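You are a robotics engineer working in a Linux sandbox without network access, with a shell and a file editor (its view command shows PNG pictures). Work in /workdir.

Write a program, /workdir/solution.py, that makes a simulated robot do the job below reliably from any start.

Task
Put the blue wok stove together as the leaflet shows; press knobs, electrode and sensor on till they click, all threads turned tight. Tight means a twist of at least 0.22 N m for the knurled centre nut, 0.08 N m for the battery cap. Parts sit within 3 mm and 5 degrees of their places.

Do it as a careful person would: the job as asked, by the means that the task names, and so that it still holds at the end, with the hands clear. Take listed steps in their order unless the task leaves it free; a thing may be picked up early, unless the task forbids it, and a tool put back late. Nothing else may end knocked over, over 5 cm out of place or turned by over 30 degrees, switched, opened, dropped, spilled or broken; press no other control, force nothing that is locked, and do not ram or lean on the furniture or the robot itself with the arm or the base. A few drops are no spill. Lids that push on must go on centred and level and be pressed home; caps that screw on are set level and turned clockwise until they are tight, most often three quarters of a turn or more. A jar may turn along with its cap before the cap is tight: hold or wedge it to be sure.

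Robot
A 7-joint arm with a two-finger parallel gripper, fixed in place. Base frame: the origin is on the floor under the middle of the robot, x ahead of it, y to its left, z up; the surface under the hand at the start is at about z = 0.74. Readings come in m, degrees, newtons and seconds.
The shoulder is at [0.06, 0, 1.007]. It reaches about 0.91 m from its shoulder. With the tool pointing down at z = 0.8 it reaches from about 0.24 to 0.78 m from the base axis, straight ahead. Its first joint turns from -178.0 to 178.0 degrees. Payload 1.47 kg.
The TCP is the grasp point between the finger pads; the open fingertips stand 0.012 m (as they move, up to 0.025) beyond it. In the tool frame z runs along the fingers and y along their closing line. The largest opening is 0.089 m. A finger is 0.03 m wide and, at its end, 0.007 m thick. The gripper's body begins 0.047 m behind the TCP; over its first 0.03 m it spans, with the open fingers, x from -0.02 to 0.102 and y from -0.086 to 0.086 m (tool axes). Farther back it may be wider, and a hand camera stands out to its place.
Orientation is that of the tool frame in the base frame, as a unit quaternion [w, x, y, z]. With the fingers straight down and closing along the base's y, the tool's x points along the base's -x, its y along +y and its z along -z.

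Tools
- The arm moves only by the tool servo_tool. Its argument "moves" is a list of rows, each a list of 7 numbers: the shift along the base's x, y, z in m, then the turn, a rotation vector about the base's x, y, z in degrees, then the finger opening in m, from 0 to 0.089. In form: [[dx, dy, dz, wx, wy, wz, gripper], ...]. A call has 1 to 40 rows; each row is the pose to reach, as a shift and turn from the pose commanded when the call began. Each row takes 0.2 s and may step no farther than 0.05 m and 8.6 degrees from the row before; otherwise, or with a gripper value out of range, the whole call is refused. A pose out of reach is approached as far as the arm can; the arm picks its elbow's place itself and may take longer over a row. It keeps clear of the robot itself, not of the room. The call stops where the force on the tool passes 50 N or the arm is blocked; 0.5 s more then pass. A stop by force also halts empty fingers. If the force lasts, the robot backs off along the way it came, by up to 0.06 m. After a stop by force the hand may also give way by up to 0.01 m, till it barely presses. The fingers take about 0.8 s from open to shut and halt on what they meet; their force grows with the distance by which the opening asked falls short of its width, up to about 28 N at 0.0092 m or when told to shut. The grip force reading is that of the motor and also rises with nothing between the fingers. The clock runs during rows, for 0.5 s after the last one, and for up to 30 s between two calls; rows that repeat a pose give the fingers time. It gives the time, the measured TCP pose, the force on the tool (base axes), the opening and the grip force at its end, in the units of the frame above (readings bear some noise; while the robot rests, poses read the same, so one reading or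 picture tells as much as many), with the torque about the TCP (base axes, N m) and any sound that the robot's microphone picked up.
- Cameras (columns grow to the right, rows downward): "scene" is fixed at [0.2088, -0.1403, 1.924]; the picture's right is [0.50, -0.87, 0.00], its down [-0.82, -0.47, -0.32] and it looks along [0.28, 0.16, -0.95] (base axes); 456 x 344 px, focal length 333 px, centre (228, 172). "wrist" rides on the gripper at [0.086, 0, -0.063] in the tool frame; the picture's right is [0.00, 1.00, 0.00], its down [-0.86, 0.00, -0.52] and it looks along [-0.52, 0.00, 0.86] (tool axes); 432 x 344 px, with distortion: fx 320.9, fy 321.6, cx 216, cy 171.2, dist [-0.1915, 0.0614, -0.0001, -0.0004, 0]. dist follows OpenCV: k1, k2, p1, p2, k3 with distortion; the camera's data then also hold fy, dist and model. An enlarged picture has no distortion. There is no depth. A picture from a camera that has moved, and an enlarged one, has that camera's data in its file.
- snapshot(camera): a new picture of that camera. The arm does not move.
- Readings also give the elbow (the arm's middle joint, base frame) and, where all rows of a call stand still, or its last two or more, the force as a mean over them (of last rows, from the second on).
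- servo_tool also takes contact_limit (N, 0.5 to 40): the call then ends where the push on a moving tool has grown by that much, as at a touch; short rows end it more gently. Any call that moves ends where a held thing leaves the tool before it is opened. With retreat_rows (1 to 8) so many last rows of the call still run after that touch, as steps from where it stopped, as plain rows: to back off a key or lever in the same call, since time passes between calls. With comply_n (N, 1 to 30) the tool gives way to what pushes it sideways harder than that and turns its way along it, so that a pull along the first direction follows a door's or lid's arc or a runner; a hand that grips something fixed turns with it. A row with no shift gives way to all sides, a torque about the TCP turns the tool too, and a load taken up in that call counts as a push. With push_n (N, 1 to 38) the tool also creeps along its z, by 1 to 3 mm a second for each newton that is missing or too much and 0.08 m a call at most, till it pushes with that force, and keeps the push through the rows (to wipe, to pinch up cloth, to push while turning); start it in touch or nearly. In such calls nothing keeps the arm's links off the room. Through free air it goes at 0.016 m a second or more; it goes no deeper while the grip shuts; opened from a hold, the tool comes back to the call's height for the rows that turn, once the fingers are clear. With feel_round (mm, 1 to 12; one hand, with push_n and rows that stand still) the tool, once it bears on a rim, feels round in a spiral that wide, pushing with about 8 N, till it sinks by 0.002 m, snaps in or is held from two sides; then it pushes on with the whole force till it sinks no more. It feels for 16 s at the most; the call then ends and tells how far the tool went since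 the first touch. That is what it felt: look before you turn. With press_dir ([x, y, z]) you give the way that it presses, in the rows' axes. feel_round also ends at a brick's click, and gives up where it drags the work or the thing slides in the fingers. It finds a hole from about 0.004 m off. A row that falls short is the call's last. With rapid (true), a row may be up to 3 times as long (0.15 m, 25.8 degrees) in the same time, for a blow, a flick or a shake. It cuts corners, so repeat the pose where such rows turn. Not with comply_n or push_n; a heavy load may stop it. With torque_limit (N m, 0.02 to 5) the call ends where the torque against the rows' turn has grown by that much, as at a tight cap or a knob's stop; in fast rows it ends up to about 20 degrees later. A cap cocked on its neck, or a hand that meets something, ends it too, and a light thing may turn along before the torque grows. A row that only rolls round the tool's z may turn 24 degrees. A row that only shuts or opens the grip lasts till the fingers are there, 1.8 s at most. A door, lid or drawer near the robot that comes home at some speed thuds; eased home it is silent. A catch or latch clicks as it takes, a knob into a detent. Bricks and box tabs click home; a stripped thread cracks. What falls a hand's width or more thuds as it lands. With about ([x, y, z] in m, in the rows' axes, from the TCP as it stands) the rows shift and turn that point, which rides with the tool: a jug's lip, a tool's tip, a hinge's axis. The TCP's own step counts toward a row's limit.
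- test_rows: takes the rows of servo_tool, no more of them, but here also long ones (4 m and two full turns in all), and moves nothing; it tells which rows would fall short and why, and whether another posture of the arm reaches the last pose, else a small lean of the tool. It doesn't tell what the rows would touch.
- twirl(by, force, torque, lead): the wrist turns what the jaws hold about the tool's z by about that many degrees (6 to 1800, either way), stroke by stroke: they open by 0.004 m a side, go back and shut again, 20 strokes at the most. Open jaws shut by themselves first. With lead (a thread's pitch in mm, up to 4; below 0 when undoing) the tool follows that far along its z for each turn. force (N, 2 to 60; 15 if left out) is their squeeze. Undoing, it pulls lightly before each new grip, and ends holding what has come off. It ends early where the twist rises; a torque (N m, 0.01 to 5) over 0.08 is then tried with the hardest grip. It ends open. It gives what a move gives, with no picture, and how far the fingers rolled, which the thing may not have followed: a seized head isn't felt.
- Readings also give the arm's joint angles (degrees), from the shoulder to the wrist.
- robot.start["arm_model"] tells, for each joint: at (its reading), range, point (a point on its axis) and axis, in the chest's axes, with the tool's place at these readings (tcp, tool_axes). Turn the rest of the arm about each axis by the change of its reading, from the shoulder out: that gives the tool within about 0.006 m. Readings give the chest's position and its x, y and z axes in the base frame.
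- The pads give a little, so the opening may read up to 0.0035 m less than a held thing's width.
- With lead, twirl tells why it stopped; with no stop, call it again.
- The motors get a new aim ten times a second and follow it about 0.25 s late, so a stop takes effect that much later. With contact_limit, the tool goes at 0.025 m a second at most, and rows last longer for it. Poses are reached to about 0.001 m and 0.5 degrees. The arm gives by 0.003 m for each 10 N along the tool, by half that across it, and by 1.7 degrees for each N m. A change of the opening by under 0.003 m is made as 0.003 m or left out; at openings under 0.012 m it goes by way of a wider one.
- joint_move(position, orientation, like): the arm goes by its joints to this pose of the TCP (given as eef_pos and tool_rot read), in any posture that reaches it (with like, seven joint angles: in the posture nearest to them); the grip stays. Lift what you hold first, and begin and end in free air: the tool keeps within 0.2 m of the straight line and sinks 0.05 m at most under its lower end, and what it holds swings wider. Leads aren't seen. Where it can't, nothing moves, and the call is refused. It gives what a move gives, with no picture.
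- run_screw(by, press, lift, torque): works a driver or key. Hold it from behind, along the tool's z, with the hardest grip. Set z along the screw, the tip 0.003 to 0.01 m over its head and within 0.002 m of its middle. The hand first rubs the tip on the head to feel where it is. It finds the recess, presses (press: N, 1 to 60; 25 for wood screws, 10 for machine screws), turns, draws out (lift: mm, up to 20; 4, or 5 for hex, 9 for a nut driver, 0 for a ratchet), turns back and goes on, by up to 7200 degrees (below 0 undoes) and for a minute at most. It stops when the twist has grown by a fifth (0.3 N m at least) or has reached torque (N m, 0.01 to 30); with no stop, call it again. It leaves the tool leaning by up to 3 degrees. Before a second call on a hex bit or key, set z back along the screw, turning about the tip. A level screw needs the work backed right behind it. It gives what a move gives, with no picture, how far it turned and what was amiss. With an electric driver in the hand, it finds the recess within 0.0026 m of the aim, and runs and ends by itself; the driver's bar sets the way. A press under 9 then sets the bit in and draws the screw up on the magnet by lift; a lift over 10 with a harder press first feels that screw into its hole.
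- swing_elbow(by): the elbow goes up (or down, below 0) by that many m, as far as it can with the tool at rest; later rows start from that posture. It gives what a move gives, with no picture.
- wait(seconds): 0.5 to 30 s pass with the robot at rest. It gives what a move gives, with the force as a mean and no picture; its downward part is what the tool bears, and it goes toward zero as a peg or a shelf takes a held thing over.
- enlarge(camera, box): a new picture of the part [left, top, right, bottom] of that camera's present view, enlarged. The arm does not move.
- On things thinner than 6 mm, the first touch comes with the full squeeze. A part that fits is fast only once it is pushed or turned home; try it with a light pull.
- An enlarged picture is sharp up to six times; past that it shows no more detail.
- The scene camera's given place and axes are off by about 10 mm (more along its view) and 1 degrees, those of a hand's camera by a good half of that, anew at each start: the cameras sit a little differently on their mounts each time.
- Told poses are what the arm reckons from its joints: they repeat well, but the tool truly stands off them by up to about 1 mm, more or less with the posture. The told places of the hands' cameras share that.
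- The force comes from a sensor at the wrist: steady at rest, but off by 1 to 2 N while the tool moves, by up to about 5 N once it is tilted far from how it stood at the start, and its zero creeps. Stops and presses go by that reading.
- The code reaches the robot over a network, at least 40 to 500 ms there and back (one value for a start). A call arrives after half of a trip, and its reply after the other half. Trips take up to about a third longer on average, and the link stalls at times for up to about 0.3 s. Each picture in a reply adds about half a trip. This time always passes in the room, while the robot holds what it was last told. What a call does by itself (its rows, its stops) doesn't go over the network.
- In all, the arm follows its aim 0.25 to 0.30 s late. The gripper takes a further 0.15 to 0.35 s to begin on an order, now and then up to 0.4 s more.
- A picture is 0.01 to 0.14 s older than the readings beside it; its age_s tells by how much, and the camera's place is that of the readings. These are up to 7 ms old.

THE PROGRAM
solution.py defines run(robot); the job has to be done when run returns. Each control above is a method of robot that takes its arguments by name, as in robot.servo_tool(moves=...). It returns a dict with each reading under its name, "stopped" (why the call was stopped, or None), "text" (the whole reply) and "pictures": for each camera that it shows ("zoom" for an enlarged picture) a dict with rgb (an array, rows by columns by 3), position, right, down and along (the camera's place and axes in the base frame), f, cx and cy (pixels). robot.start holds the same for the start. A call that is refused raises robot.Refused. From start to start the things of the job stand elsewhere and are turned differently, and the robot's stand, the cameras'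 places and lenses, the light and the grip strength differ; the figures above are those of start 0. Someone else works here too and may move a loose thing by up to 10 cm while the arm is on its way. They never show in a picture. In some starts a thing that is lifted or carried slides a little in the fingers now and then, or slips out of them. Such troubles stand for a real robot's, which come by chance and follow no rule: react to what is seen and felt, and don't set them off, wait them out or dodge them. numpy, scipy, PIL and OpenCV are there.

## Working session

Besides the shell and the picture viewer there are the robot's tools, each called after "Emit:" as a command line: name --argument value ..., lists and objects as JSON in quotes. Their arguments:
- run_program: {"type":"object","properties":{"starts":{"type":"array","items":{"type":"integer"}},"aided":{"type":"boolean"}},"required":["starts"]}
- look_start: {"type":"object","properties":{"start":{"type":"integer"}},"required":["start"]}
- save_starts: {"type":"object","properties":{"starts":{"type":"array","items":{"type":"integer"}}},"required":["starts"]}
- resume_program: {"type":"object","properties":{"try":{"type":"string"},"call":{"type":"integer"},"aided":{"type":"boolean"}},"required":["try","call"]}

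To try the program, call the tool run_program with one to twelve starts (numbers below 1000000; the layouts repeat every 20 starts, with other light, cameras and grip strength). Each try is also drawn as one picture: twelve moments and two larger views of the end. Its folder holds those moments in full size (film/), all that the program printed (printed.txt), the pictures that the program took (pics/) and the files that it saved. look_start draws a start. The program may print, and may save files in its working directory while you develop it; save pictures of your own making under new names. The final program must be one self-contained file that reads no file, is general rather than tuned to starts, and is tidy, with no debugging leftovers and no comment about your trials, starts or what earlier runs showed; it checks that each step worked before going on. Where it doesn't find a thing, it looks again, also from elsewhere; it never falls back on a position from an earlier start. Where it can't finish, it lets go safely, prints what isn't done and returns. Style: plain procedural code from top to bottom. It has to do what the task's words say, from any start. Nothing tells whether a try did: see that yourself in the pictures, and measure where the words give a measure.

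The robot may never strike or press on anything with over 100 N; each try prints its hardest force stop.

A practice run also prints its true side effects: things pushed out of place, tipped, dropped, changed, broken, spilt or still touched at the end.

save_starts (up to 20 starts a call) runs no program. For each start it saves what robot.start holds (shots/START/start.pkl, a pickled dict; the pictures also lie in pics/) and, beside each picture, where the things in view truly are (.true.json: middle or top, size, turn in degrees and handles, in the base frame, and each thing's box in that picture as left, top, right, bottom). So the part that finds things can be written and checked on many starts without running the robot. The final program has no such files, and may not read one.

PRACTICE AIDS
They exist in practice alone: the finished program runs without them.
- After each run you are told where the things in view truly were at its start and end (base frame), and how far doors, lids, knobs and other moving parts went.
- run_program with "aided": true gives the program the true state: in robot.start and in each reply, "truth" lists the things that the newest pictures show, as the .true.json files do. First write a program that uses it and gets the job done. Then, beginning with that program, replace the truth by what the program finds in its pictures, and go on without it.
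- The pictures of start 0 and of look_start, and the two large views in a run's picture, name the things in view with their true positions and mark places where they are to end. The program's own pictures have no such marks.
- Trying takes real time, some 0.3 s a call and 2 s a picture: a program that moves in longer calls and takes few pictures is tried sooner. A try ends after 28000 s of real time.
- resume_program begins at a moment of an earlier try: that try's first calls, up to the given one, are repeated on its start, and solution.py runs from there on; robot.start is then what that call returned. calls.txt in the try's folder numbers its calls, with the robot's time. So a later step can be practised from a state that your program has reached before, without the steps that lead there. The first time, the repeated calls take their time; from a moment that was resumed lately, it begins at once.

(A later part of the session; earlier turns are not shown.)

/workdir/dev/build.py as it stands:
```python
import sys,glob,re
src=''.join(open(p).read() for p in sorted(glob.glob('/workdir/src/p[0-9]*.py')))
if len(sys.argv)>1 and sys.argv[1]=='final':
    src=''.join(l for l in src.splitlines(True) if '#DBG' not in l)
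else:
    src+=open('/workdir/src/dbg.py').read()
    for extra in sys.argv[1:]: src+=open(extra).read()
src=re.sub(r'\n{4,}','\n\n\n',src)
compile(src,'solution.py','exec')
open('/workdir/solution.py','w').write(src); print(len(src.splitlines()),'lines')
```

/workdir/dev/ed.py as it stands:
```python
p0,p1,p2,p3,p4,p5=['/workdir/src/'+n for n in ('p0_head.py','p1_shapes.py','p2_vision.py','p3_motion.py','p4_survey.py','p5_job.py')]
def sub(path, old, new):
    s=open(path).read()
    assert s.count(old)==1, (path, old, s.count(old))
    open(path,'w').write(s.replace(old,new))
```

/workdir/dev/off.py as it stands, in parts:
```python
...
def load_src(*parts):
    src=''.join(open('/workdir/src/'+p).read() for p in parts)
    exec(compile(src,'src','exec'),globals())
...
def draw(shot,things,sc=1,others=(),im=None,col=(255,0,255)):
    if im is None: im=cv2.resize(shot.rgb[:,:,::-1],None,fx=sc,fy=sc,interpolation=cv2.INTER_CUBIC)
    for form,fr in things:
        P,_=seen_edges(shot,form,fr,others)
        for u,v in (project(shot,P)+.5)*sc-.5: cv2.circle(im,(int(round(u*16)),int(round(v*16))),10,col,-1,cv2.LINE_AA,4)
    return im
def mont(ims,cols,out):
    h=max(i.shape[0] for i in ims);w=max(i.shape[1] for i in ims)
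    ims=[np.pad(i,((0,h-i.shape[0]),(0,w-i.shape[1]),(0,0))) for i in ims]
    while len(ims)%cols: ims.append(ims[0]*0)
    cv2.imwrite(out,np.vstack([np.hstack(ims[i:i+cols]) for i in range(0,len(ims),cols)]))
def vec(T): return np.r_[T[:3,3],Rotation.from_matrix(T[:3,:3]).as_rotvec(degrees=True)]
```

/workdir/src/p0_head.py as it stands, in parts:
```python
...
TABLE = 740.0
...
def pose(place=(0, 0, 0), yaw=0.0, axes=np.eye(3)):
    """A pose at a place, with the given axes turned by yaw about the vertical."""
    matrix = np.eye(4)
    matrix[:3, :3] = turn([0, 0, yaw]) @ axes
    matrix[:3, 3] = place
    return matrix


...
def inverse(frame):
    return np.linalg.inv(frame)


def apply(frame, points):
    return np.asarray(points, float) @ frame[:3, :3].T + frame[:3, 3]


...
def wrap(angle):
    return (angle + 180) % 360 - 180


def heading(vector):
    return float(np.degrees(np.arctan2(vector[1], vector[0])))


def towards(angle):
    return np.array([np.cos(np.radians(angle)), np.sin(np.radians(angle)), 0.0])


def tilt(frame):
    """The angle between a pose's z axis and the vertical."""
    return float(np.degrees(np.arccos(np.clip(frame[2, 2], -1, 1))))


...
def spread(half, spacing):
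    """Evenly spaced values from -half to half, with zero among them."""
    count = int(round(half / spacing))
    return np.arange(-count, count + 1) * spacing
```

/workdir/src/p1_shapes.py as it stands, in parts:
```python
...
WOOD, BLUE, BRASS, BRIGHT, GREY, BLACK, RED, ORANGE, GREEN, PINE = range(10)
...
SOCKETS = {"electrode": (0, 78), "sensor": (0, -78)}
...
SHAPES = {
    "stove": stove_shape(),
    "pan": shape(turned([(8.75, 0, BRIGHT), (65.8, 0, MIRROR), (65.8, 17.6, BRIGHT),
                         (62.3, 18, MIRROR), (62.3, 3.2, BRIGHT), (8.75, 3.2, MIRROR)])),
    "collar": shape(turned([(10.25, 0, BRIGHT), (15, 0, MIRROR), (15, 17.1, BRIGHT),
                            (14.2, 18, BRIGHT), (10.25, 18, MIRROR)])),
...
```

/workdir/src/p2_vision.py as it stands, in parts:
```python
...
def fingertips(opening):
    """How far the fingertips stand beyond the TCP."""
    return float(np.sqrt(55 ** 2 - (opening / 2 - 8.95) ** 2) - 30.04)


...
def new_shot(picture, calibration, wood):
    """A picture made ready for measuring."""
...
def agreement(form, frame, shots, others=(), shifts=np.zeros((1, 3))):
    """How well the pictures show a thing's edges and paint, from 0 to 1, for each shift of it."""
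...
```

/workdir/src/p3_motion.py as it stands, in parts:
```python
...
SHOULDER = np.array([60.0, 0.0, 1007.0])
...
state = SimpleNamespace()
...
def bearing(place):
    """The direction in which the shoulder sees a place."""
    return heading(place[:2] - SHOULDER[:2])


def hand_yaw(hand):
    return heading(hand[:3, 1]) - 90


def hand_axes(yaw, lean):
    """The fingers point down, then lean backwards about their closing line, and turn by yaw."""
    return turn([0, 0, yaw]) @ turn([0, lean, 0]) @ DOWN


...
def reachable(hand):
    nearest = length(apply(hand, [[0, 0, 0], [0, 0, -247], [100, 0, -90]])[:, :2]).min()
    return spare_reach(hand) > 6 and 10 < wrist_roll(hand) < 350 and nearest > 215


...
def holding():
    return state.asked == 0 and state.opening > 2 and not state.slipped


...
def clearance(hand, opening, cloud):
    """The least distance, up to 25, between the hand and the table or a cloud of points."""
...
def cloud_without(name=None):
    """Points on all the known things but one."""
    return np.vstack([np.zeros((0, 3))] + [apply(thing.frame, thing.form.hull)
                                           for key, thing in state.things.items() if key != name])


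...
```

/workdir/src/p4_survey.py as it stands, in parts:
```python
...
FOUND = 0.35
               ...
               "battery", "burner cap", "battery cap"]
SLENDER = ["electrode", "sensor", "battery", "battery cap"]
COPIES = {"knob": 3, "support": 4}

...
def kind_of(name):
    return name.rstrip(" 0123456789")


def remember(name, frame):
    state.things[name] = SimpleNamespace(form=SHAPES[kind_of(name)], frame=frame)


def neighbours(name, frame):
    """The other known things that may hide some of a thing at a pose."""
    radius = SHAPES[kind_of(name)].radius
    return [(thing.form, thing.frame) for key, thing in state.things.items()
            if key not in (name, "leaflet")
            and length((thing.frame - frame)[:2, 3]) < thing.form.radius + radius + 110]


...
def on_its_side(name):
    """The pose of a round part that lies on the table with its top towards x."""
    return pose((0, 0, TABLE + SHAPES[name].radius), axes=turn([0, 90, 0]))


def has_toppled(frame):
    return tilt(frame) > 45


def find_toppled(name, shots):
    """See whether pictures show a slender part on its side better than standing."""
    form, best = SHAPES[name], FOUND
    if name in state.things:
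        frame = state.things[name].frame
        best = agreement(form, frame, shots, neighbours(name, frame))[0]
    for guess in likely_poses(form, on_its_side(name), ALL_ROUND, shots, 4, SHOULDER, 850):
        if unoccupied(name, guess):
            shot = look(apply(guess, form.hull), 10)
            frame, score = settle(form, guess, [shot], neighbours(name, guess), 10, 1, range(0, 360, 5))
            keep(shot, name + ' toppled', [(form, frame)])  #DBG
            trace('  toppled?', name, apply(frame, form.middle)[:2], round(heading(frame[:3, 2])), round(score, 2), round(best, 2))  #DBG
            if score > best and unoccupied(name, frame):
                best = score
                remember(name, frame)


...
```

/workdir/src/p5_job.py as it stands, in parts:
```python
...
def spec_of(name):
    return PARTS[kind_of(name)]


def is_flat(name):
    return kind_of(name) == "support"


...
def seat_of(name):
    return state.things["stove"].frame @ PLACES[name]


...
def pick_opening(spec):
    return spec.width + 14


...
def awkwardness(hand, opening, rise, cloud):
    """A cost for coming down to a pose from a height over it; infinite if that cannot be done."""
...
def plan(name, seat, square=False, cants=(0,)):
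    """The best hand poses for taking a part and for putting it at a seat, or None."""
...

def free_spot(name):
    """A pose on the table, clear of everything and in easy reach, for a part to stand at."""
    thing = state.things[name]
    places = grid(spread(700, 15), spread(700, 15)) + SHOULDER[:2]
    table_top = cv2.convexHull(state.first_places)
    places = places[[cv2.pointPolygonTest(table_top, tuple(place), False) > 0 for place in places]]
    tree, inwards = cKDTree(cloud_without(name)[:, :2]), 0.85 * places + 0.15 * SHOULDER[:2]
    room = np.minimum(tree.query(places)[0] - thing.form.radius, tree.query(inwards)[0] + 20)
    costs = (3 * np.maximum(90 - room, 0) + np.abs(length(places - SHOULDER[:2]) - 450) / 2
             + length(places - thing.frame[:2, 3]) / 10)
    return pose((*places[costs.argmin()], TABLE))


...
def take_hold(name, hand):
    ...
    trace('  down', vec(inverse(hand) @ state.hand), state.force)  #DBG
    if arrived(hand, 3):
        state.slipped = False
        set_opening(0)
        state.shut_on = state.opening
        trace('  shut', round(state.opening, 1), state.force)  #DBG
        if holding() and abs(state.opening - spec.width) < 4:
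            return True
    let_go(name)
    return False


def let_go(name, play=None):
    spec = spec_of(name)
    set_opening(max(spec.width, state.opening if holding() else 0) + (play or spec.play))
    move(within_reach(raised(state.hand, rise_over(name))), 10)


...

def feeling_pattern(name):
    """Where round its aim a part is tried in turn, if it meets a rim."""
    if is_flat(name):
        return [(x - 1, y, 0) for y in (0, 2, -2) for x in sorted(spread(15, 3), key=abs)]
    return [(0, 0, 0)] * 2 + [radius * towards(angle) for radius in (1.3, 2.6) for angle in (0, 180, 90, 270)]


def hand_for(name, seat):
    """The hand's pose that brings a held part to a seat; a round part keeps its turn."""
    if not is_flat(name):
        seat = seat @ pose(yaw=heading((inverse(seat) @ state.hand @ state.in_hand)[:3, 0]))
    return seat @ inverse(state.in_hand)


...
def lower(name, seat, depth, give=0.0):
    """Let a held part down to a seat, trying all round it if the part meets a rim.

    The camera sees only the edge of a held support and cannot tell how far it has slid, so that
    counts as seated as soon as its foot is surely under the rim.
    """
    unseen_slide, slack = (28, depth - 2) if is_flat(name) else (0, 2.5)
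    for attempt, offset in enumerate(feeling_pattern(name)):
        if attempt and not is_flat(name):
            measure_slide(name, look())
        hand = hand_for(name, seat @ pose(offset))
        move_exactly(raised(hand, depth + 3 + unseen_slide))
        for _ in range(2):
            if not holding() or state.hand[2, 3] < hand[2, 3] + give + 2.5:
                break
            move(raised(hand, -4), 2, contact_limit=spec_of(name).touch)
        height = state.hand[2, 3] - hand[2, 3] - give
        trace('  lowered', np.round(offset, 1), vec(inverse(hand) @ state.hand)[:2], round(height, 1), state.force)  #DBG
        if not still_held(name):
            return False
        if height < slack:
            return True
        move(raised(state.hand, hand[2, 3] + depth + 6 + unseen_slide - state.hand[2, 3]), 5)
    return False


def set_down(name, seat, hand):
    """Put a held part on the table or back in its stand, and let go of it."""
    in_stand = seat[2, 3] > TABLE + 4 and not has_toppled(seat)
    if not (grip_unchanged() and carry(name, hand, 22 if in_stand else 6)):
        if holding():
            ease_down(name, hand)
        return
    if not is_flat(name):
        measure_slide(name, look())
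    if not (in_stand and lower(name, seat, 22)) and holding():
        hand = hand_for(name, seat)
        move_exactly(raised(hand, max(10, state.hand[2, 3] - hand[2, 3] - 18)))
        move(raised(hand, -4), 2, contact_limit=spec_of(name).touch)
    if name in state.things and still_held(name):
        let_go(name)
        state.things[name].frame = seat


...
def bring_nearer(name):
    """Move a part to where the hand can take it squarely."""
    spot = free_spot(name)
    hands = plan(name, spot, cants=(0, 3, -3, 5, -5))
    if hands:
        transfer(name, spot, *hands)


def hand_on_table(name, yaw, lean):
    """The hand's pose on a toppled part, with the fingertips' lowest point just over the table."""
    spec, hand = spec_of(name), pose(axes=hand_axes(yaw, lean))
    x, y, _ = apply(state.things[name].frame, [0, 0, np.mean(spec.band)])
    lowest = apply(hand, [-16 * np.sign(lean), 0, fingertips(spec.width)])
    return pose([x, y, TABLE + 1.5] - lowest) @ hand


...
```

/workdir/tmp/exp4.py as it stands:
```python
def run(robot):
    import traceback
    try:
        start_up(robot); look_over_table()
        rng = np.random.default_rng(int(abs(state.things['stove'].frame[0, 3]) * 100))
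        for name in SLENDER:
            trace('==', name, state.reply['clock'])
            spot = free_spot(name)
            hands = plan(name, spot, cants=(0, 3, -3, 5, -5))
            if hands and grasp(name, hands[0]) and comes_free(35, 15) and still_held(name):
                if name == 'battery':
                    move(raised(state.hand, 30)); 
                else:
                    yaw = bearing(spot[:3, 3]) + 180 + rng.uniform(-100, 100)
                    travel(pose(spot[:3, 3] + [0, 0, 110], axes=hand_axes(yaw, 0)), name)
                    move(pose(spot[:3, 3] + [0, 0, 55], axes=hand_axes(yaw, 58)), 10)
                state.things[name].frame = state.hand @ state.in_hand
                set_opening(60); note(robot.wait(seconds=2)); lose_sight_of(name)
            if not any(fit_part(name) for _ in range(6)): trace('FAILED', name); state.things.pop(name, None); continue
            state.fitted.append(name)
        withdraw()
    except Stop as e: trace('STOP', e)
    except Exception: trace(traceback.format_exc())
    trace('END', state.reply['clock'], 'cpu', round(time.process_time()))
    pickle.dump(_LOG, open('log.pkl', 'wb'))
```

Emit:
run_program --starts '[40,44,49,51]' --aided true

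```text
start 40: the program ran to its end; ended at 1021 s after 787 calls; force stops 0; side effects: none; picture: runs/024_start40/film.png
truly, at the start (base frame, m): wok stove body middle [0.534, 0.03, 0.792], turned -90.0 degrees; drip pan middle [0.425, 0.277, 0.749], turned -9.0 degrees; air collar middle [0.546, 0.216, 0.749], turned -117.0 degrees; burner body middle [0.652, -0.185, 0.754], turned -91.0 degrees; large flame ring middle [0.417, 0.441, 0.753], turned 102.0 degrees; small flame ring middle [0.668, 0.218, 0.75], turned -83.0 degrees; burner cap middle [0.45, -0.138, 0.748], turned 16.0 degrees; wind shield middle [0.689, 0.395, 0.77], turned 23.0 degrees; igniter battery middle [0.553, -0.138, 0.765], turned -33.0 degrees; pan support middle [0.644, -0.34, 0.803], turned -15.0 degrees; pan support middle [0.635, -0.375, 0.803], turned -15.0 degrees; pan support middle [0.625, -0.409, 0.803], turned -15.0 degrees; pan support middle [0.616, -0.444, 0.803], turned -15.0 degrees; knurled centre nut middle [0.543, -0.247, 0.75], turned -177.0 degrees; spark electrode middle [0.45, -0.269, 0.776], turned -86.0 degrees; flame sensor middle [0.454, -0.319, 0.776], turned -86.0 degrees
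truly, at the end (base frame, m): wok stove body middle [0.534, 0.03, 0.792], turned -90.0 degrees; drip pan middle [0.425, 0.277, 0.749], turned -9.0 degrees; air collar middle [0.546, 0.216, 0.749], turned -117.0 degrees; burner body middle [0.652, -0.185, 0.754], turned -91.0 degrees; large flame ring middle [0.417, 0.441, 0.753], turned 102.0 degrees; small flame ring middle [0.668, 0.218, 0.75], turned -83.0 degrees; burner cap middle [0.45, -0.138, 0.748], turned 16.0 degrees; wind shield middle [0.689, 0.395, 0.77], turned 23.0 degrees; igniter battery middle [0.543, -0.168, 0.747], turned -18.0 degrees; knurled centre nut middle [0.543, -0.247, 0.75], turned -177.0 degrees; flame sensor middle [0.455, -0.184, 0.746], turned -115.0 degrees; battery cap middle [0.493, -0.164, 0.757], turned -3.0 degrees; valve knob middle [0.346, -0.223, 0.751], turned 158.0 degrees; valve knob middle [0.374, -0.352, 0.751], turned 134.0 degrees; pin block middle [0.454, -0.319, 0.75], turned -86.0 degrees; slotted block middle [0.625, -0.391, 0.757], turned -105.0 degrees

start 44: the program ran to its end; ended at 392 s after 258 calls; force stops 0; side effects: none; picture: runs/024_start44/film.png
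truly, at the start (base frame, m): wok stove body middle [0.401, -0.296, 0.792], turned -133.0 degrees; drip pan middle [0.465, -0.056, 0.749], turned 129.0 degrees; air collar middle [0.563, -0.211, 0.749], turned 122.0 degrees; burner body middle [0.266, -0.464, 0.754], turned 138.0 degrees; large flame ring middle [0.655, 0.13, 0.753], turned -60.0 degrees; small flame ring middle [0.643, -0.094, 0.75], turned 38.0 degrees; burner cap middle [0.36, -0.541, 0.748], turned 32.0 degrees; wind shield middle [0.835, -0.17, 0.77], turned -48.0 degrees; igniter battery middle [0.331, -0.689, 0.765], turned 9.0 degrees; pan support middle [0.219, -0.564, 0.803], turned -47.0 degrees; pan support middle [0.192, -0.589, 0.803], turned -47.0 degrees; pan support middle [0.166, -0.613, 0.803], turned -47.0 degrees; pan support middle [0.14, -0.638, 0.803], turned -47.0 degrees; knurled centre nut middle [0.083, -0.552, 0.75], turned 108.0 degrees; spark electrode middle [0.136, -0.307, 0.776], turned -123.0 degrees; flame sensor middle [0.109, -0.349, 0.776], turned -123.0 degrees
truly, at the end (base frame, m): wok stove body middle [0.401, -0.296, 0.792], turned -133.0 degrees; drip pan middle [0.465, -0.056, 0.749], turned 129.0 degrees; air collar middle [0.563, -0.211, 0.749], turned 122.0 degrees; burner body middle [0.266, -0.464, 0.754], turned 138.0 degrees; large flame ring middle [0.655, 0.13, 0.753], turned -60.0 degrees; small flame ring middle [0.643, -0.094, 0.75], turned 38.0 degrees; burner cap middle [0.36, -0.541, 0.748], turned 32.0 degrees; wind shield middle [0.835, -0.17, 0.77], turned -48.0 degrees; igniter battery middle [0.331, -0.689, 0.765], turned 9.0 degrees; pan support middle [0.219, -0.564, 0.803], turned -47.0 degrees; pan support middle [0.192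, -0.589, 0.803], turned -47.0 degrees; pan support middle [0.166, -0.613, 0.803], turned -47.0 degrees; pan support middle [0.14, -0.638, 0.803], turned -47.0 degrees; knurled centre nut middle [0.083, -0.552, 0.75], turned 108.0 degrees; spark electrode middle [0.145, -0.438, 0.747], turned 10.0 degrees; flame sensor middle [0.185, -0.493, 0.746], turned 174.0 degrees

start 49: the program ran to its end; ended at 392 s after 277 calls; force stops 0; side effects: none; picture: runs/024_start49/film.png
truly, at the start (base frame, m): wok stove body middle [0.525, 0.074, 0.792], turned -89.0 degrees; drip pan middle [0.415, 0.311, 0.749], turned -82.0 degrees; air collar middle [0.66, 0.241, 0.749], turned 76.0 degrees; burner body middle [0.662, -0.135, 0.754], turned -2.0 degrees; large flame ring middle [0.434, 0.479, 0.753], turned 108.0 degrees; small flame ring middle [0.574, 0.249, 0.75], turned 109.0 degrees; burner cap middle [0.496, -0.171, 0.748], turned 51.0 degrees; wind shield middle [0.673, 0.454, 0.77], turned -19.0 degrees; igniter battery middle [0.373, -0.1, 0.765], turned -117.0 degrees; pan support middle [0.663, -0.282, 0.803], turned 11.0 degrees; pan support middle [0.67, -0.317, 0.803], turned 11.0 degrees; pan support middle [0.677, -0.353, 0.803], turned 11.0 degrees; pan support middle [0.684, -0.388, 0.803], turned 11.0 degrees; knurled centre nut middle [0.398, -0.403, 0.75], turned -66.0 degrees; battery cap middle [0.526, -0.443, 0.757], turned 79.0 degrees; valve knob middle [0.411, -0.333, 0.751], turned -49.0 degrees
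truly, at the end (base frame, m): wok stove body middle [0.525, 0.074, 0.792], turned -89.0 degrees; drip pan middle [0.415, 0.311, 0.749], turned -82.0 degrees; air collar middle [0.66, 0.241, 0.749], turned 76.0 degrees; burner body middle [0.662, -0.135, 0.754], turned -2.0 degrees; large flame ring middle [0.434, 0.479, 0.753], turned 108.0 degrees; small flame ring middle [0.574, 0.249, 0.75], turned 109.0 degrees; burner cap middle [0.496, -0.171, 0.748], turned 51.0 degrees; wind shield middle [0.673, 0.454, 0.77], turned -19.0 degrees; pan support middle [0.663, -0.282, 0.803], turned 11.0 degrees; pan support middle [0.67, -0.317, 0.803], turned 11.0 degrees; pan support middle [0.677, -0.353, 0.803], turned 11.0 degrees; pan support middle [0.684, -0.388, 0.803], turned 11.0 degrees; knurled centre nut middle [0.398, -0.403, 0.75], turned -66.0 degrees; flame sensor middle [0.428, -0.256, 0.746], turned -125.0 degrees; battery cap middle [0.526, -0.443, 0.757], turned 79.0 degrees; valve knob middle [0.411, -0.333, 0.751], turned -49.0 degrees

start 51: the program ran to its end; ended at 397 s after 247 calls; force stops 0; side effects: none; picture: runs/024_start51/film.png
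truly, at the start (base frame, m): wok stove body middle [0.434, -0.321, 0.792], turned -135.0 degrees; drip pan middle [0.527, -0.113, 0.749], turned -140.0 degrees; air collar middle [0.413, -0.082, 0.749], turned 131.0 degrees; burner body middle [0.399, -0.714, 0.754], turned -40.0 degrees; large flame ring middle [0.654, 0.116, 0.753], turned 38.0 degrees; small flame ring middle [0.613, -0.213, 0.75], turned -140.0 degrees; burner cap middle [0.256, -0.381, 0.748], turned -104.0 degrees; wind shield middle [0.787, -0.15, 0.77], turned -132.0 degrees; igniter battery middle [0.077, -0.668, 0.765], turned -65.0 degrees; pan support middle [0.258, -0.612, 0.803], turned -45.0 degrees; pan support middle [0.232, -0.638, 0.803], turned -45.0 degrees; pan support middle [0.207, -0.663, 0.803], turned -45.0 degrees; pan support middle [0.181, -0.689, 0.803], turned -45.0 degrees; knurled centre nut middle [0.127, -0.756, 0.75], turned 39.0 degrees; spark electrode middle [0.127, -0.389, 0.776], turned -117.0 degrees; flame sensor middle [0.103, -0.434, 0.776], turned -117.0 degrees
truly, at the end (base frame, m): wok stove body middle [0.434, -0.321, 0.792], turned -135.0 degrees; drip pan middle [0.527, -0.113, 0.749], turned -140.0 degrees; air collar middle [0.413, -0.082, 0.749], turned 131.0 degrees; burner body middle [0.399, -0.714, 0.754], turned -40.0 degrees; large flame ring middle [0.654, 0.116, 0.753], turned 38.0 degrees; small flame ring middle [0.613, -0.213, 0.75], turned -140.0 degrees; burner cap middle [0.256, -0.381, 0.748], turned -104.0 degrees; wind shield middle [0.787, -0.15, 0.77], turned -132.0 degrees; igniter battery middle [0.077, -0.668, 0.765], turned -65.0 degrees; pan support middle [0.258, -0.612, 0.803], turned -45.0 degrees; pan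 support middle [0.232, -0.638, 0.803], turned -45.0 degrees; pan support middle [0.207, -0.663, 0.803], turned -45.0 degrees; pan support middle [0.181, -0.689, 0.803], turned -45.0 degrees; knurled centre nut middle [0.127, -0.756, 0.75], turned 39.0 degrees; flame sensor middle [0.104, -0.434, 0.776], turned -117.0 degrees; battery cap middle [0.176, -0.495, 0.757], turned 81.0 degrees
```

```bash
cd /workdir && for s in 40 44 49 51; do echo "### $s"; sed -n '/== electrode/,$p' runs/024_start$s/trace.txt | grep -E '==|LOST|toppled|STAND|FAILED|STOP|lowered|NOT|INTER|snap|screwed|Error|MOVED' | cut -c1-130 | awk '!/toppled/ || $(NF-1)>0.22' | uniq | head -36; done
```

```text
### 40
== electrode 33.2
  LOST electrode [ 519.28 -201.31  769.67] [(array([ 514., -197.,    7.]), 'tilt', 90)]
  toppled? electrode [ 514.62 -196.66] 170 0.39 0.35
  STAND UP 103 3.3 -168 [ 480. -195.]
  lowered [0 0 0] [-0.68  0.32] 1.4 [ 0.1 -0.2  1.9]
  lowered [0 0 0] [ 0.34 -0.  ] 6.9 [-0.9 -0.5  1.5]
  lowered [0 0 0] [-0.14 -0.17] 7.4 [-2.2 -0.5  1.2]
  lowered [1.3 0.  0. ] [ 0.73 -0.02] 8.9 [-0.2  0.   0.9]
  lowered [-1.3  0.   0. ] [0.2  0.41] -1.9 [-0.5  0.1  0.9]
   HEARD ['heard: snap']
== sensor 171.4
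  LOST sensor [ 465.43 -231.09  769.55] [(array([ 472., -211.,    7.]), 'tilt', 90)]
  toppled? sensor [ 472.   -210.34] 66 0.23 0.35
  toppled? sensor [ 472.49 -210.45] 69 0.26 0.35
  toppled? sensor [ 472.62 -210.39] 69 0.46 0.35
  STAND UP 1 60.4 99 [ 480. -195.]
  STAND UP 1 62.2 -180 [ 480. -195.]
FAILED sensor
== battery 369.5
  LOST battery [ 553.64 -136.82  805.4 ] [(array([ 543., -168.,    7.]), 'tilt', 90)]
  toppled? battery [ 543.17 -167.38] -108 0.35 0.35
  STAND UP 0 inf -92 [ 480. -195.]
FAILED battery
== battery cap 389.1
  LOST battery cap [ 493.22 -226.65  774.1 ] []
  toppled? battery cap [ 305.48 -536.33] -90 0.26 0.64
  lowered [0 0 0] [0.37 0.15] 3.9 [-0.1 -0.2  0.5]
  lowered [0 0 0] [-0.52  0.26] 4.4 [-0.2  0.2  1.4]
  lowered [1.3 0.  0. ] [-0.52  0.13] 3.8 [-0.2 -0.1  1.2]
  lowered [-1.3  0.   0. ] [-0.46  0.47] 4.1 [ 0.1 -0.1  1.3]
  lowered [0.  1.3 0. ] [-0.28 -0.42] 3.9 [-0.1  0.   1.6]
  lowered [-0.  -1.3  0. ] [-0.31 -0.06] 4.2 [-0.5  0.2  1.5]
  lowered [2.6 0.  0. ] [-0.44  1.06] 4.0 [-0.4  0.4  1.2]
  lowered [-2.6  0.   0. ] [-0.46  0.32] 4.3 [-0.3  0.4  1.3]
  lowered [0.  2.6 0. ] [-0.6  0.4] 3.6 [-0.2  0.   1. ]
  lowered [-0.  -2.6  0. ] [-0.15 -0.07] 4.3 [-0.5  0.2  1.8]
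### 44
== electrode 45.0
  LOST electrode [ 127.89 -497.48  770.53] [(array([ 145., -499.,    7.]), 'tilt', 90)]
  toppled? electrode [ 144.73 -498.96] 51 0.47 0.35
  STAND UP 5 68.7 133 [ 150. -465.]
  STAND UP 1 56.1 -180 [ 150. -465.]
FAILED electrode
== sensor 279.3
  LOST sensor [ 154.97 -503.45  769.62] [(array([ 185., -493.,    6.]), 'tilt', 90)]
  toppled? sensor [ 184.97 -491.85] 83 0.25 0.35
  toppled? sensor [ 185.18 -493.67] 84 0.25 0.35
  toppled? sensor [ 184.79 -492.96] 84 0.26 0.35
  toppled? sensor [ 184.86 -493.51] 84 0.24 0.35
  toppled? sensor [ 185.12 -493.64] 84 0.33 0.35
STOP sensor
### 49
== electrode 36.8
  LOST electrode [ 437.24 -307.85  770.56] [(array([ 439., -300.,    7.]), 'tilt', 90)]
  toppled? electrode [ 439.47 -299.19] 71 0.39 0.35
  STAND UP 0 53.7 112 [ 450. -270.]
  STAND UP 36 3.9 -180 [ 450. -270.]
  lowered [0 0 0] [-1.05 -0.24] 1.8 [-0.2 -0.1  1.2]
  lowered [0 0 0] [-0.35  0.2 ] -1.6 [-1.1 -0.3  0.4]
   HEARD ['heard: snap']
== sensor 195.0
  LOST sensor [ 426.14 -301.14  770.28] [(array([ 436., -280.,    7.]), 'tilt', 90)]
  toppled? sensor [ 435.62 -279.52] 54 0.26 0.35
  toppled? sensor [ 436.12 -279.13] 56 0.25 0.35
  toppled? sensor [ 435.66 -279.98] 56 0.3 0.35
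  toppled? sensor [ 436.08 -279.73] 54 0.35 0.35
  toppled? sensor [ 436.62 -279.68] 55 0.43 0.35
  STAND UP 0 53.8 95 [ 450. -270.]
  STAND UP 27 3.8 -180 [ 450. -270.]
  LOST sensor [ 450.  -270.   746.5] [(array([ 428., -256.,    6.]), 'tilt', 90)]
  toppled? sensor [ 427.51 -255.42] 145 0.29 0.35
  toppled? sensor [ 428.28 -254.63] 146 0.3 0.35
STOP sensor
### 51
== electrode 47.6
  LOST electrode [ 165.36 -446.55  770.62] [(array([ 175., -431.,    7.]), 'tilt', 90)]
  toppled? electrode [ 176.75 -431.47] 44 0.41 0.35
  STAND UP 0 57.1 122 [ 195. -420.]
  STAND UP 36 7.2 -180 [ 195. -420.]
  lowered [0 0 0] [-9.77  0.08] 11.4 [-0.3 -0.7  0.9]
  lowered [0 0 0] [-8.67  0.09] 10.9 [ 0.2 -0.3 -0.2]
  lowered [1.3 0.  0. ] [-8.61 -0.33] 11.0 [ 0.3 -1.  -0.2]
  lowered [-1.3  0.   0. ] [-9.54 -2.17] 11.0 [-0.2 -0.3  1.2]
  lowered [0.  1.3 0. ] [-9.52 -1.34] 11.0 [-0.1 -1.4  0.3]
  lowered [-0.  -1.3  0. ] [-8.88 -0.28] 11.5 [-0.5 -1.6  0.4]
  lowered [2.6 0.  0. ] [-8.75 -0.61] 11.3 [-1.1 -0.1  0. ]
  lowered [-2.6  0.   0. ] [-2.45 -0.13] 3.1 [-0.6 -1.4 -0.3]
  lowered [0.  2.6 0. ] [-9.03 -1.09] 11.6 [-0.7 -0.8  1. ]
  lowered [-0.  -2.6  0. ] [-9.22 -0.49] 11.8 [-0.5 -1.   0.5]
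  LOST electrode [ 508.94 -284.72  792.3 ] [(array([ 537., -271.,   53.]), 'tilt', 122)]
  toppled? electrode [ 790.72 -361.58] -27 0.25 0.35
  toppled? electrode [ 776.68 -372.7 ] -44 0.3 0.35
STOP electrode
```

```bash
cd /workdir && python3 - <<'EOF'
exec(open('/workdir/dev/ed.py').read())
s=open(p1).read()
s+='''
# These can topple. Lying on their sides, they show their long outlines far better than their rims.
SLENDER = ["electrode", "sensor", "battery", "battery cap"]
SHAPES.update({f"lying {name}": SimpleNamespace(**{**vars(SHAPES[name]), "edges": SHAPES[name].edges[::5]})
               for name in SLENDER})
'''
open(p1,'w').write(s)
sub(p4,'''SLENDER = ["electrode", "sensor", "battery", "battery cap"]
''','')
sub(p4,'''def has_toppled(frame):
    return tilt(frame) > 45


''','')
sub(p4,'''def remember(name, frame):
    state.things[name] = SimpleNamespace(form=SHAPES[kind_of(name)], frame=frame)
''','''def has_toppled(frame):
    return tilt(frame) > 45


def remember(name, frame):
    kind = f"lying {name}" if name in SLENDER and has_toppled(frame) else kind_of(name)
    state.things[name] = SimpleNamespace(form=SHAPES[kind], frame=frame)
''')
sub(p4,'''    form, best = SHAPES[name], FOUND
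    if name in state.things:
        frame = state.things[name].frame
        best = agreement(form, frame, shots, neighbours(name, frame))[0]
''','''    form, best = SHAPES[f"lying {name}"], FOUND
    if name in state.things:
        thing = state.things[name]
        best = agreement(thing.form, thing.frame, shots, neighbours(name, thing.frame))[0]
''')
sub(p5,'''        let_go(name)
        state.things[name].frame = seat
''','''        let_go(name)
        remember(name, seat)
''')
sub(p5,'''def feeling_pattern(name):
    """Where round its aim a part is tried in turn, if it meets a rim."""
    if is_flat(name):
        return [(x - 1, y, 0) for y in (0, 2, -2) for x in sorted(spread(15, 3), key=abs)]
    return [(0, 0, 0)] * 2 + [radius * towards(angle) for radius in (1.3, 2.6) for angle in (0, 180, 90, 270)]
''','''def feeling_pattern(name, seat):
    """The poses round its seat at which a part is tried in turn, if it meets a rim."""
    if is_flat(name):
        return [seat @ pose((x - 1, y, 0)) for y in (0, 2, -2) for x in sorted(spread(15, 3), key=abs)]
    return [seat] * 2 + [pose(radius * towards(hand_yaw(state.hand) + angle)) @ seat
                         for radius in (1.3, 2.6, 3.9) for angle in (0, 180, 90, 270)]
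''')
sub(p5,'''    for attempt, offset in enumerate(feeling_pattern(name)):''','''    for attempt, aim in enumerate(feeling_pattern(name, seat)):''')
sub(p5,'''        hand = hand_for(name, seat @ pose(offset))
''','''        hand = hand_for(name, aim)
''')
sub(p5,'''trace('  lowered', np.round(offset, 1),''','''trace('  lowered', np.round((inverse(seat) @ aim)[:3, 3], 1) + 0.0,''')
sub(p5,'''    if not (in_stand and lower(name, seat, 22)) and holding():''','''    if not (in_stand and lower(name, seat, 22, spec_of(name).give)) and holding():''')
sub(p5,'''def free_spot(name):
    """A pose on the table, clear of everything and in easy reach, for a part to stand at."""''','''def free_spots(name):
    """Poses on the table for a part to stand at, first those most clear and in easy reach."""''')
sub(p5,'''    tree, inwards = cKDTree(cloud_without(name)[:, :2]), 0.85 * places + 0.15 * SHOULDER[:2]
    room = np.minimum(tree.query(places)[0] - thing.form.radius, tree.query(inwards)[0] + 20)
''','''    room = cKDTree(cloud_without(name)[:, :2]).query(places)[0] - thing.form.radius
''')
sub(p5,'''    return pose((*places[costs.argmin()], TABLE))
''','''    return [pose((*place, TABLE)) for place in places[np.argsort(costs)[:150]]]
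''')
sub(p5,'''    spot = free_spot(name)
    hands = plan(''','''    spot = free_spots(name)[0]
    hands = plan(''')
s=open(p5).read()
a=s.index('def hand_on_table'); b=s.index('# ----',a)
s=s[:a]+'''def hand_on_table(name, frame, side, lean):
    """The hand's pose on a toppled part, with the fingertips' lowest point just over the table."""
    spec, hand = spec_of(name), pose(axes=hand_axes(heading(frame[:3, 2]) + side, lean))
    x, y, _ = apply(frame, [0, 0, np.mean(spec.band)])
    lowest = apply(hand, [-16 * np.sign(lean), 0, fingertips(spec.width)])
    return pose([x, y, TABLE + 1.5] - lowest) @ hand


def stand_up(name):
    """Stand a toppled part up, with the hand leaning in over its top from the robot's side.

    A part that does not lie right for this is first laid down so that it does.
    """
    frame, spots, cloud = state.things[name].frame, free_spots(name), cloud_without(name)

    def cost(*hands):
        return sum(awkwardness(hand, pick_opening(spec_of(name)), 45, cloud) for hand in hands)

    def best_way(picks, seats):
        ways = [(seat, pick, seat @ inverse(frame) @ pick) for pick in picks for seat in seats]
        way = min(ways, key=lambda way: cost(*way[1:]))
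        return way if np.isfinite(cost(*way[1:])) else None

    way = None
    if abs(wrap(heading(frame[:3, 2]) - bearing(frame[:3, 3]))) > 150:
        upright = seat_of(name) if name in SOCKETS else spots[0]
        way = best_way([hand_on_table(name, frame, 0, lean) for lean in (45, 51, 57)],
                       [upright @ pose(yaw=yaw) for yaw in range(0, 360, 10)])
    if way is None:
        laid = [pose((*spot[:2, 3], 0), bearing(spot[:3, 3]) + 180) @ on_its_side(name) for spot in spots]
        way = best_way([hand_on_table(name, frame, side, lean) for side in (0, 180) for lean in (0, 15, -15, 30)],
                       [min(laid, key=lambda seat: cost(hand_on_table(name, seat, 0, 51)))])
    trace('  STAND UP', way and (round(tilt(way[0])), way[0][:2, 3], round(180 - tilt(way[1])), round(cost(*way[1:]), 1)), round(wrap(heading(frame[:3, 2]) - bearing(frame[:3, 3]))))  #DBG
    if way:
        transfer(name, *way)


'''+s[b:]
open(p5,'w').write(s)
sub('/workdir/tmp/exp4.py','spot = free_spot(name)','spot = free_spots(name)[0]')
sub('/workdir/tmp/exp4.py','for name in SLENDER:',"for name in ['battery', 'sensor', 'electrode']:")
EOF
python3 - <<'EOF'
exec(open('/workdir/dev/off.py').read())
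load_src('p4_survey.py','p5_job.py')
def trace(*a): print(*a)
def transfer(*a): pass
L=pickle.load(open(f'/workdir/runs/024_start40/log.pkl','rb'))
i=[k[0] for k in L['kept'] if k[1]=='battery cap hover'][0]
T=[k[2][0][1] for k in L['kept'] if k[1]=='battery toppled']
state.things={}
for k,F in L['pictures'][i]['things'].items(): remember(k,F)
state.first_places=np.float32([F[:2,3] for F in L['pictures'][40]['things'].values()])
print({k:np.round(t.frame[:2,3]) for k,t in state.things.items()})
for F in T[:1]:
    remember('battery',F); print(vec(F)); t=time.time(); stand_up('battery'); print(time.time()-t)
    h=hand_on_table('battery',F,0,0); c=cloud_without('battery'); print(reachable(h),clearance(h,28.4,c), vec(h))
EOF
```

```text
{'stove': array([560.,  30.]), 'leaflet': array([784.,  -6.]), 'rack': array([ 646., -396.]), 'support 1': array([ 660., -344.]), 'support 2': array([ 650., -379.]), 'support 3': array([ 641., -413.]), 'support 4': array([ 632., -448.]), 'holder': array([ 454., -318.]), 'shield': array([690., 395.]), 'pan': array([425., 277.]), 'burner': array([ 652., -185.]), 'large ring': array([418., 441.]), 'small ring': array([669., 218.]), 'knob 1': array([ 345., -222.]), 'knob 2': array([ 452., -453.]), 'knob 3': array([ 374., -352.]), 'nut': array([ 543., -247.]), 'collar': array([547., 216.]), 'burner cap': array([ 450., -138.]), 'battery cap': array([ 523., -339.]), 'electrode': array([560., 108.])}
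[ 550.76 -143.82  747.2    82.21   59.9   -82.21]
  STAND UP (90, array([ 450., -210.]), 0, 3.7) -92
0.2829153537750244
True 13.786348841930703 [ 537.73 -184.28  766.43  145.48  106.      0.  ]
```

```bash
cd /workdir && python3 dev/build.py tmp/exp4.py
```

```text
2007 lines
```

Emit:
run_program --starts '[40,44,49,51]' --aided true

```text
start 40: the program ran to its end; ended at 335 s after 272 calls; force stops 0; side effects: none; picture: runs/025_start40/film.png
truly, at the start (base frame, m): wok stove body middle [0.534, 0.03, 0.792], turned -90.0 degrees; drip pan middle [0.425, 0.277, 0.749], turned -9.0 degrees; air collar middle [0.546, 0.216, 0.749], turned -117.0 degrees; burner body middle [0.652, -0.185, 0.754], turned -91.0 degrees; large flame ring middle [0.417, 0.441, 0.753], turned 102.0 degrees; small flame ring middle [0.668, 0.218, 0.75], turned -83.0 degrees; burner cap middle [0.45, -0.138, 0.748], turned 16.0 degrees; wind shield middle [0.689, 0.395, 0.77], turned 23.0 degrees; igniter battery middle [0.553, -0.138, 0.765], turned -33.0 degrees; pan support middle [0.644, -0.34, 0.803], turned -15.0 degrees; pan support middle [0.635, -0.375, 0.803], turned -15.0 degrees; pan support middle [0.625, -0.409, 0.803], turned -15.0 degrees; pan support middle [0.616, -0.444, 0.803], turned -15.0 degrees; knurled centre nut middle [0.543, -0.247, 0.75], turned -177.0 degrees; spark electrode middle [0.45, -0.269, 0.776], turned -86.0 degrees; flame sensor middle [0.454, -0.319, 0.776], turned -86.0 degrees
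truly, at the end (base frame, m): wok stove body middle [0.534, 0.03, 0.792], turned -90.0 degrees; drip pan middle [0.425, 0.277, 0.749], turned -9.0 degrees; air collar middle [0.546, 0.216, 0.749], turned -117.0 degrees; burner body middle [0.652, -0.185, 0.754], turned -91.0 degrees; large flame ring middle [0.417, 0.441, 0.753], turned 102.0 degrees; small flame ring middle [0.668, 0.218, 0.75], turned -83.0 degrees; burner cap middle [0.45, -0.138, 0.748], turned 16.0 degrees; wind shield middle [0.689, 0.395, 0.77], turned 23.0 degrees; igniter battery middle [0.43, -0.199, 0.747], turned -118.0 degrees; pan support middle [0.644, -0.34, 0.803], turned -15.0 degrees; pan support middle [0.635, -0.375, 0.803], turned -15.0 degrees; pan support middle [0.625, -0.409, 0.803], turned -15.0 degrees; pan support middle [0.616, -0.444, 0.803], turned -15.0 degrees; knurled centre nut middle [0.543, -0.247, 0.75], turned -177.0 degrees; battery cap middle [0.523, -0.339, 0.757], turned 107.0 degrees; valve knob middle [0.346, -0.223, 0.751], turned 158.0 degrees

start 44: the program ran to its end; ended at 560 s after 352 calls; force stops 0; side effects: none; picture: runs/025_start44/film.png
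truly, at the start (base frame, m): wok stove body middle [0.401, -0.296, 0.792], turned -133.0 degrees; drip pan middle [0.465, -0.056, 0.749], turned 129.0 degrees; air collar middle [0.563, -0.211, 0.749], turned 122.0 degrees; burner body middle [0.266, -0.464, 0.754], turned 138.0 degrees; large flame ring middle [0.655, 0.13, 0.753], turned -60.0 degrees; small flame ring middle [0.643, -0.094, 0.75], turned 38.0 degrees; burner cap middle [0.36, -0.541, 0.748], turned 32.0 degrees; wind shield middle [0.835, -0.17, 0.77], turned -48.0 degrees; igniter battery middle [0.331, -0.689, 0.765], turned 9.0 degrees; pan support middle [0.219, -0.564, 0.803], turned -47.0 degrees; pan support middle [0.192, -0.589, 0.803], turned -47.0 degrees; pan support middle [0.166, -0.613, 0.803], turned -47.0 degrees; pan support middle [0.14, -0.638, 0.803], turned -47.0 degrees; knurled centre nut middle [0.083, -0.552, 0.75], turned 108.0 degrees; spark electrode middle [0.136, -0.307, 0.776], turned -123.0 degrees; flame sensor middle [0.109, -0.349, 0.776], turned -123.0 degrees
truly, at the end (base frame, m): wok stove body middle [0.401, -0.296, 0.792], turned -133.0 degrees; drip pan middle [0.465, -0.056, 0.749], turned 129.0 degrees; air collar middle [0.563, -0.211, 0.749], turned 122.0 degrees; burner body middle [0.266, -0.464, 0.754], turned 138.0 degrees; large flame ring middle [0.655, 0.13, 0.753], turned -60.0 degrees; small flame ring middle [0.643, -0.094, 0.75], turned 38.0 degrees; burner cap middle [0.36, -0.541, 0.748], turned 32.0 degrees; wind shield middle [0.835, -0.17, 0.77], turned -48.0 degrees; igniter battery middle [0.248, -0.272, 0.805], turned 30.0 degrees; pan support middle [0.216, -0.561, 0.802], turned -47.0 degrees; pan support middle [0.193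, -0.589, 0.803], turned -47.0 degrees; pan support middle [0.166, -0.613, 0.803], turned -47.0 degrees; pan support middle [0.14, -0.638, 0.803], turned -47.0 degrees; knurled centre nut middle [0.083, -0.552, 0.75], turned 108.0 degrees; spark electrode middle [0.473, -0.257, 0.82], turned -77.0 degrees; flame sensor middle [0.367, -0.371, 0.82], turned -97.0 degrees

start 49: the program ran to its end; ended at 169 s after 136 calls; force stops 0; side effects: none; picture: runs/025_start49/film.png
truly, at the start (base frame, m): wok stove body middle [0.525, 0.074, 0.792], turned -89.0 degrees; drip pan middle [0.415, 0.311, 0.749], turned -82.0 degrees; air collar middle [0.66, 0.241, 0.749], turned 76.0 degrees; burner body middle [0.662, -0.135, 0.754], turned -2.0 degrees; large flame ring middle [0.434, 0.479, 0.753], turned 108.0 degrees; small flame ring middle [0.574, 0.249, 0.75], turned 109.0 degrees; burner cap middle [0.496, -0.171, 0.748], turned 51.0 degrees; wind shield middle [0.673, 0.454, 0.77], turned -19.0 degrees; igniter battery middle [0.373, -0.1, 0.765], turned -117.0 degrees; pan support middle [0.663, -0.282, 0.803], turned 11.0 degrees; pan support middle [0.67, -0.317, 0.803], turned 11.0 degrees; pan support middle [0.677, -0.353, 0.803], turned 11.0 degrees; pan support middle [0.684, -0.388, 0.803], turned 11.0 degrees; knurled centre nut middle [0.398, -0.403, 0.75], turned -66.0 degrees; battery cap middle [0.526, -0.443, 0.757], turned 79.0 degrees; valve knob middle [0.411, -0.333, 0.751], turned -49.0 degrees
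truly, at the end (base frame, m): wok stove body middle [0.525, 0.074, 0.792], turned -89.0 degrees; drip pan middle [0.415, 0.311, 0.749], turned -82.0 degrees; air collar middle [0.66, 0.241, 0.749], turned 76.0 degrees; burner body middle [0.662, -0.135, 0.754], turned -2.0 degrees; large flame ring middle [0.434, 0.479, 0.753], turned 108.0 degrees; small flame ring middle [0.574, 0.249, 0.75], turned 109.0 degrees; burner cap middle [0.496, -0.171, 0.748], turned 51.0 degrees; wind shield middle [0.673, 0.454, 0.77], turned -19.0 degrees; igniter battery middle [0.349, -0.115, 0.747], turned -56.0 degrees; pan support middle [0.663, -0.282, 0.803], turned 11.0 degrees; pan support middle [0.67, -0.317, 0.803], turned 11.0 degrees; pan support middle [0.677, -0.353, 0.803], turned 11.0 degrees; pan support middle [0.684, -0.388, 0.803], turned 11.0 degrees; knurled centre nut middle [0.398, -0.403, 0.75], turned -66.0 degrees; battery cap middle [0.526, -0.443, 0.757], turned 79.0 degrees; valve knob middle [0.411, -0.333, 0.751], turned -49.0 degrees

start 51: the program ran to its end; ended at 214 s after 142 calls; force stops 0; side effects: none; picture: runs/025_start51/film.png
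truly, at the start (base frame, m): wok stove body middle [0.434, -0.321, 0.792], turned -135.0 degrees; drip pan middle [0.527, -0.113, 0.749], turned -140.0 degrees; air collar middle [0.413, -0.082, 0.749], turned 131.0 degrees; burner body middle [0.399, -0.714, 0.754], turned -40.0 degrees; large flame ring middle [0.654, 0.116, 0.753], turned 38.0 degrees; small flame ring middle [0.613, -0.213, 0.75], turned -140.0 degrees; burner cap middle [0.256, -0.381, 0.748], turned -104.0 degrees; wind shield middle [0.787, -0.15, 0.77], turned -132.0 degrees; igniter battery middle [0.077, -0.668, 0.765], turned -65.0 degrees; pan support middle [0.258, -0.612, 0.803], turned -45.0 degrees; pan support middle [0.232, -0.638, 0.803], turned -45.0 degrees; pan support middle [0.207, -0.663, 0.803], turned -45.0 degrees; pan support middle [0.181, -0.689, 0.803], turned -45.0 degrees; knurled centre nut middle [0.127, -0.756, 0.75], turned 39.0 degrees; spark electrode middle [0.127, -0.389, 0.776], turned -117.0 degrees; flame sensor middle [0.103, -0.434, 0.776], turned -117.0 degrees
truly, at the end (base frame, m): wok stove body middle [0.434, -0.321, 0.792], turned -135.0 degrees; drip pan middle [0.527, -0.113, 0.749], turned -140.0 degrees; air collar middle [0.413, -0.082, 0.749], turned 131.0 degrees; burner body middle [0.399, -0.714, 0.754], turned -40.0 degrees; large flame ring middle [0.654, 0.116, 0.753], turned 38.0 degrees; small flame ring middle [0.613, -0.213, 0.75], turned -140.0 degrees; burner cap middle [0.256, -0.381, 0.748], turned -104.0 degrees; wind shield middle [0.787, -0.15, 0.77], turned -132.0 degrees; igniter battery middle [0.05, -0.652, 0.747], turned -119.0 degrees; pan support middle [0.258, -0.612, 0.803], turned -45.0 degrees; pan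 support middle [0.232, -0.638, 0.803], turned -45.0 degrees; pan support middle [0.207, -0.663, 0.803], turned -45.0 degrees; pan support middle [0.181, -0.689, 0.803], turned -45.0 degrees; knurled centre nut middle [0.127, -0.756, 0.75], turned 39.0 degrees; spark electrode middle [0.127, -0.389, 0.776], turned -117.0 degrees; flame sensor middle [0.103, -0.434, 0.776], turned -117.0 degrees
```

```bash
cd /workdir && for s in 40 44 49 51; do echo "### $s"; sed -n '/== battery/,$p' runs/025_start$s/trace.txt | grep -E '==|LOST|toppled|STAND|FAILED|STOP|lowered|NOT|INTER|snap|screwed|Error|MOVED|ended' | cut -c1-130 | awk '!/toppled/ || $(NF-1)>0.25' | uniq | head -36; done
```

```text
### 40
== battery 31.4
  LOST battery [ 552.71 -137.31  805.31] [(array([ 536., -164.,    7.]), 'tilt', 90)]
  toppled? battery [ 536.47 -162.71] -124 0.35 0.35
  STAND UP (90, array([ 450., -210.]), 15, 3.5) -107
  LOST battery [ 550.13 -142.07  747.2 ] [(array([ 536., -164.,    7.]), 'tilt', 90)]
  toppled? battery [ 539.73 -157.59] -123 0.45 0.35
  STAND UP (90, array([ 450., -210.]), 15, 3.5) -108
  LOST battery [ 553.29 -136.89  747.2 ] [(array([ 536., -164.,    7.]), 'tilt', 90)]
  toppled? battery [ 536.69 -162.78] -124 0.32 0.35
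  toppled? battery [ 535.84 -163.4 ] -123 0.32 0.35
  toppled? battery [ 537.41 -162.65] -124 0.3 0.35
  toppled? battery [ 536.67 -162.64] -123 0.35 0.35
  STAND UP (90, array([ 450., -210.]), 15, 3.5) -107
  LOST battery [ 550.31 -141.98  747.2 ] [(array([ 536., -164.,    7.]), 'tilt', 90)]
  toppled? battery [ 536.58 -162.5 ] -124 0.3 0.35
  toppled? battery [ 539.64 -157.84] -122 0.5 0.35
  STAND UP (90, array([ 450., -210.]), 15, 3.5) -107
  STAND UP (0, array([ 525., -165.]), 57, 2.8) -180
  LOST battery [ 450.  -210.   747.2] [(array([ 430., -199.,    7.]), 'tilt', 90)]
  toppled? battery [ 429.69 -198.45] 152 0.32 0.35
  toppled? battery [ 429.45 -198.41] 152 0.3 0.35
  toppled? battery [ 430.14 -198.68] 152 0.32 0.35
  toppled? battery [ 430.38 -198.71] 152 0.32 0.35
STOP battery
### 44
== battery 43.7
  LOST battery [ 330.32 -688.97  803.3 ] [(array([ 331., -689.,   25.]), 'tilt', 0)]
  lowered [0. 0. 0.] [ 0.67 -0.11] 0.9 [-0.1 -0.6  0.1]
  ended [-0.86  0.55 -1.03] 0.0 0.56 TRUE [ 0.63 -0.78  1.28] tilt 0 z [40, 90]
== sensor 133.6
  LOST sensor [ 174.97 -460.51  769.52] [(array([ 160., -464.,    7.]), 'tilt', 90)]
  toppled? sensor [ 158.92 -464.35] -172 0.53 0.35
  STAND UP (90, array([ 135., -495.]), 15, 3.8) -97
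  STAND UP (0, array([ 367.61, -371.33]), 51, 3.3) -180
  lowered [0. 0. 0.] [-3.92  0.46] 8.7 [-0.3 -0.7 -0.2]
  lowered [0. 0. 0.] [-4.29 -0.04] 8.7 [-0.2 -0.8  0. ]
  lowered [1.3 0.  0. ] [-5.23 -0.61] 8.3 [-0.5 -0.3 -0.4]
  lowered [-1.3  0.   0. ] [-3.92 -0.39] 8.6 [ 0.  -0.5  0.1]
  lowered [0.  1.3 0. ] [-4.61 -0.21] 8.3 [-0.7 -0.1  0.4]
  lowered [ 0.  -1.3  0. ] [-4.05 -0.22] 8.6 [-0.5 -0.1  0.2]
  lowered [2.6 0.  0. ] [ 1.04 -0.15] -1.1 [ 2.7 -3.1 -1.7]
  lowered [0. 0. 0.] [-0.48 -0.42] 6.8 [-2.   0.   0.7]
  lowered [0. 0. 0.] [-0.15  0.19] 6.2 [-0.5  0.3  0.5]
  lowered [-1.3  0.2  0. ] [0.38 0.07] -1.8 [-1.4  1.2  5.5]
   HEARD ['heard: snap']
== electrode 366.4
  LOST electrode [  95.1  -465.64  770.92] [(array([ 111., -465.,    7.]), 'tilt', 90)]
  toppled? electrode [ 112.06 -465.57] 2 0.65 0.35
  STAND UP (90, array([ 135., -495.]), 15, 3.9) 89
  STAND UP (0, array([ 473.51, -256.78]), 51, 3.3) -180
   NOT ARRIVED [-0.31 -0.91 -0.03  0.34 -0.52  0.35] [-64.8, 19.4, -18.1, 161.2, -5.7, -50.7, 8.2]
  lowered [0. 0. 0.] [-0.83 -0.25] -0.9 [-0.6 -0.2  0.7]
  lowered [0. 0. 0.] [-0.32  0.09] 7.0 [-0.5  0.  -0.5]
  lowered [0. 0. 0.] [-0.51 -0.15] 6.4 [-1.7  2.2  1.2]
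  lowered [-1.3 -0.2  0. ] [ 0.46 -0.18] 6.4 [-0.8  0.3 -0.4]
  lowered [1.3 0.2 0. ] [0.36 0.44] 9.2 [-0.8 -0.2 -0.1]
  lowered [ 0.2 -1.3  0. ] [-0.82 -0.43] 6.7 [-0.8  0.2 -0.3]
  lowered [-0.2  1.3  0. ] [-0.24  0.72] -1.4 [-1.  -0.1  0.1]
   HEARD ['heard: snap']
### 49
== battery 35.6
  LOST battery [373.27 -98.61 804.1 ] [(array([ 349., -115.,    7.]), 'tilt', 90)]
  toppled? battery [ 348.98 -114.64] -146 0.29 0.35
STOP battery
### 51
== battery 46.3
  LOST battery [  78.1  -669.73  805.6 ] [(array([  50., -652.,    7.]), 'tilt', 90)]
  toppled? battery [  57.67 -656.61] -30 0.32 0.35
STOP battery
```

```bash
cd /workdir && python3 - <<'EOF'
exec(open('/workdir/dev/off.py').read())
ims=[]
for s,pat,n in ((40,'battery toppled',[0]),(40,'battery hover',[1,2,4,5]),(49,'battery toppled',[0]),(51,'battery toppled',[0])):
    L=pickle.load(open(f'/workdir/runs/025_start{s}/log.pkl','rb'))
    K=[k for k in L['kept'] if k[1]==pat]
    for j in n:
        i,label,things=K[j]; p=L['pictures'][i]; z=new_shot(p,p['cal'],p['wood']); z.rgb=p['rgb']
        a=draw(z,[(SHAPES[k],T) for k,T in things],1); ims+= [a, np.dstack([z.paints[GREEN]]*3)] if j in (0,) else [a]
mont(ims,3,'tmp/a.png')
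EOF
```

```text
(no output)
```

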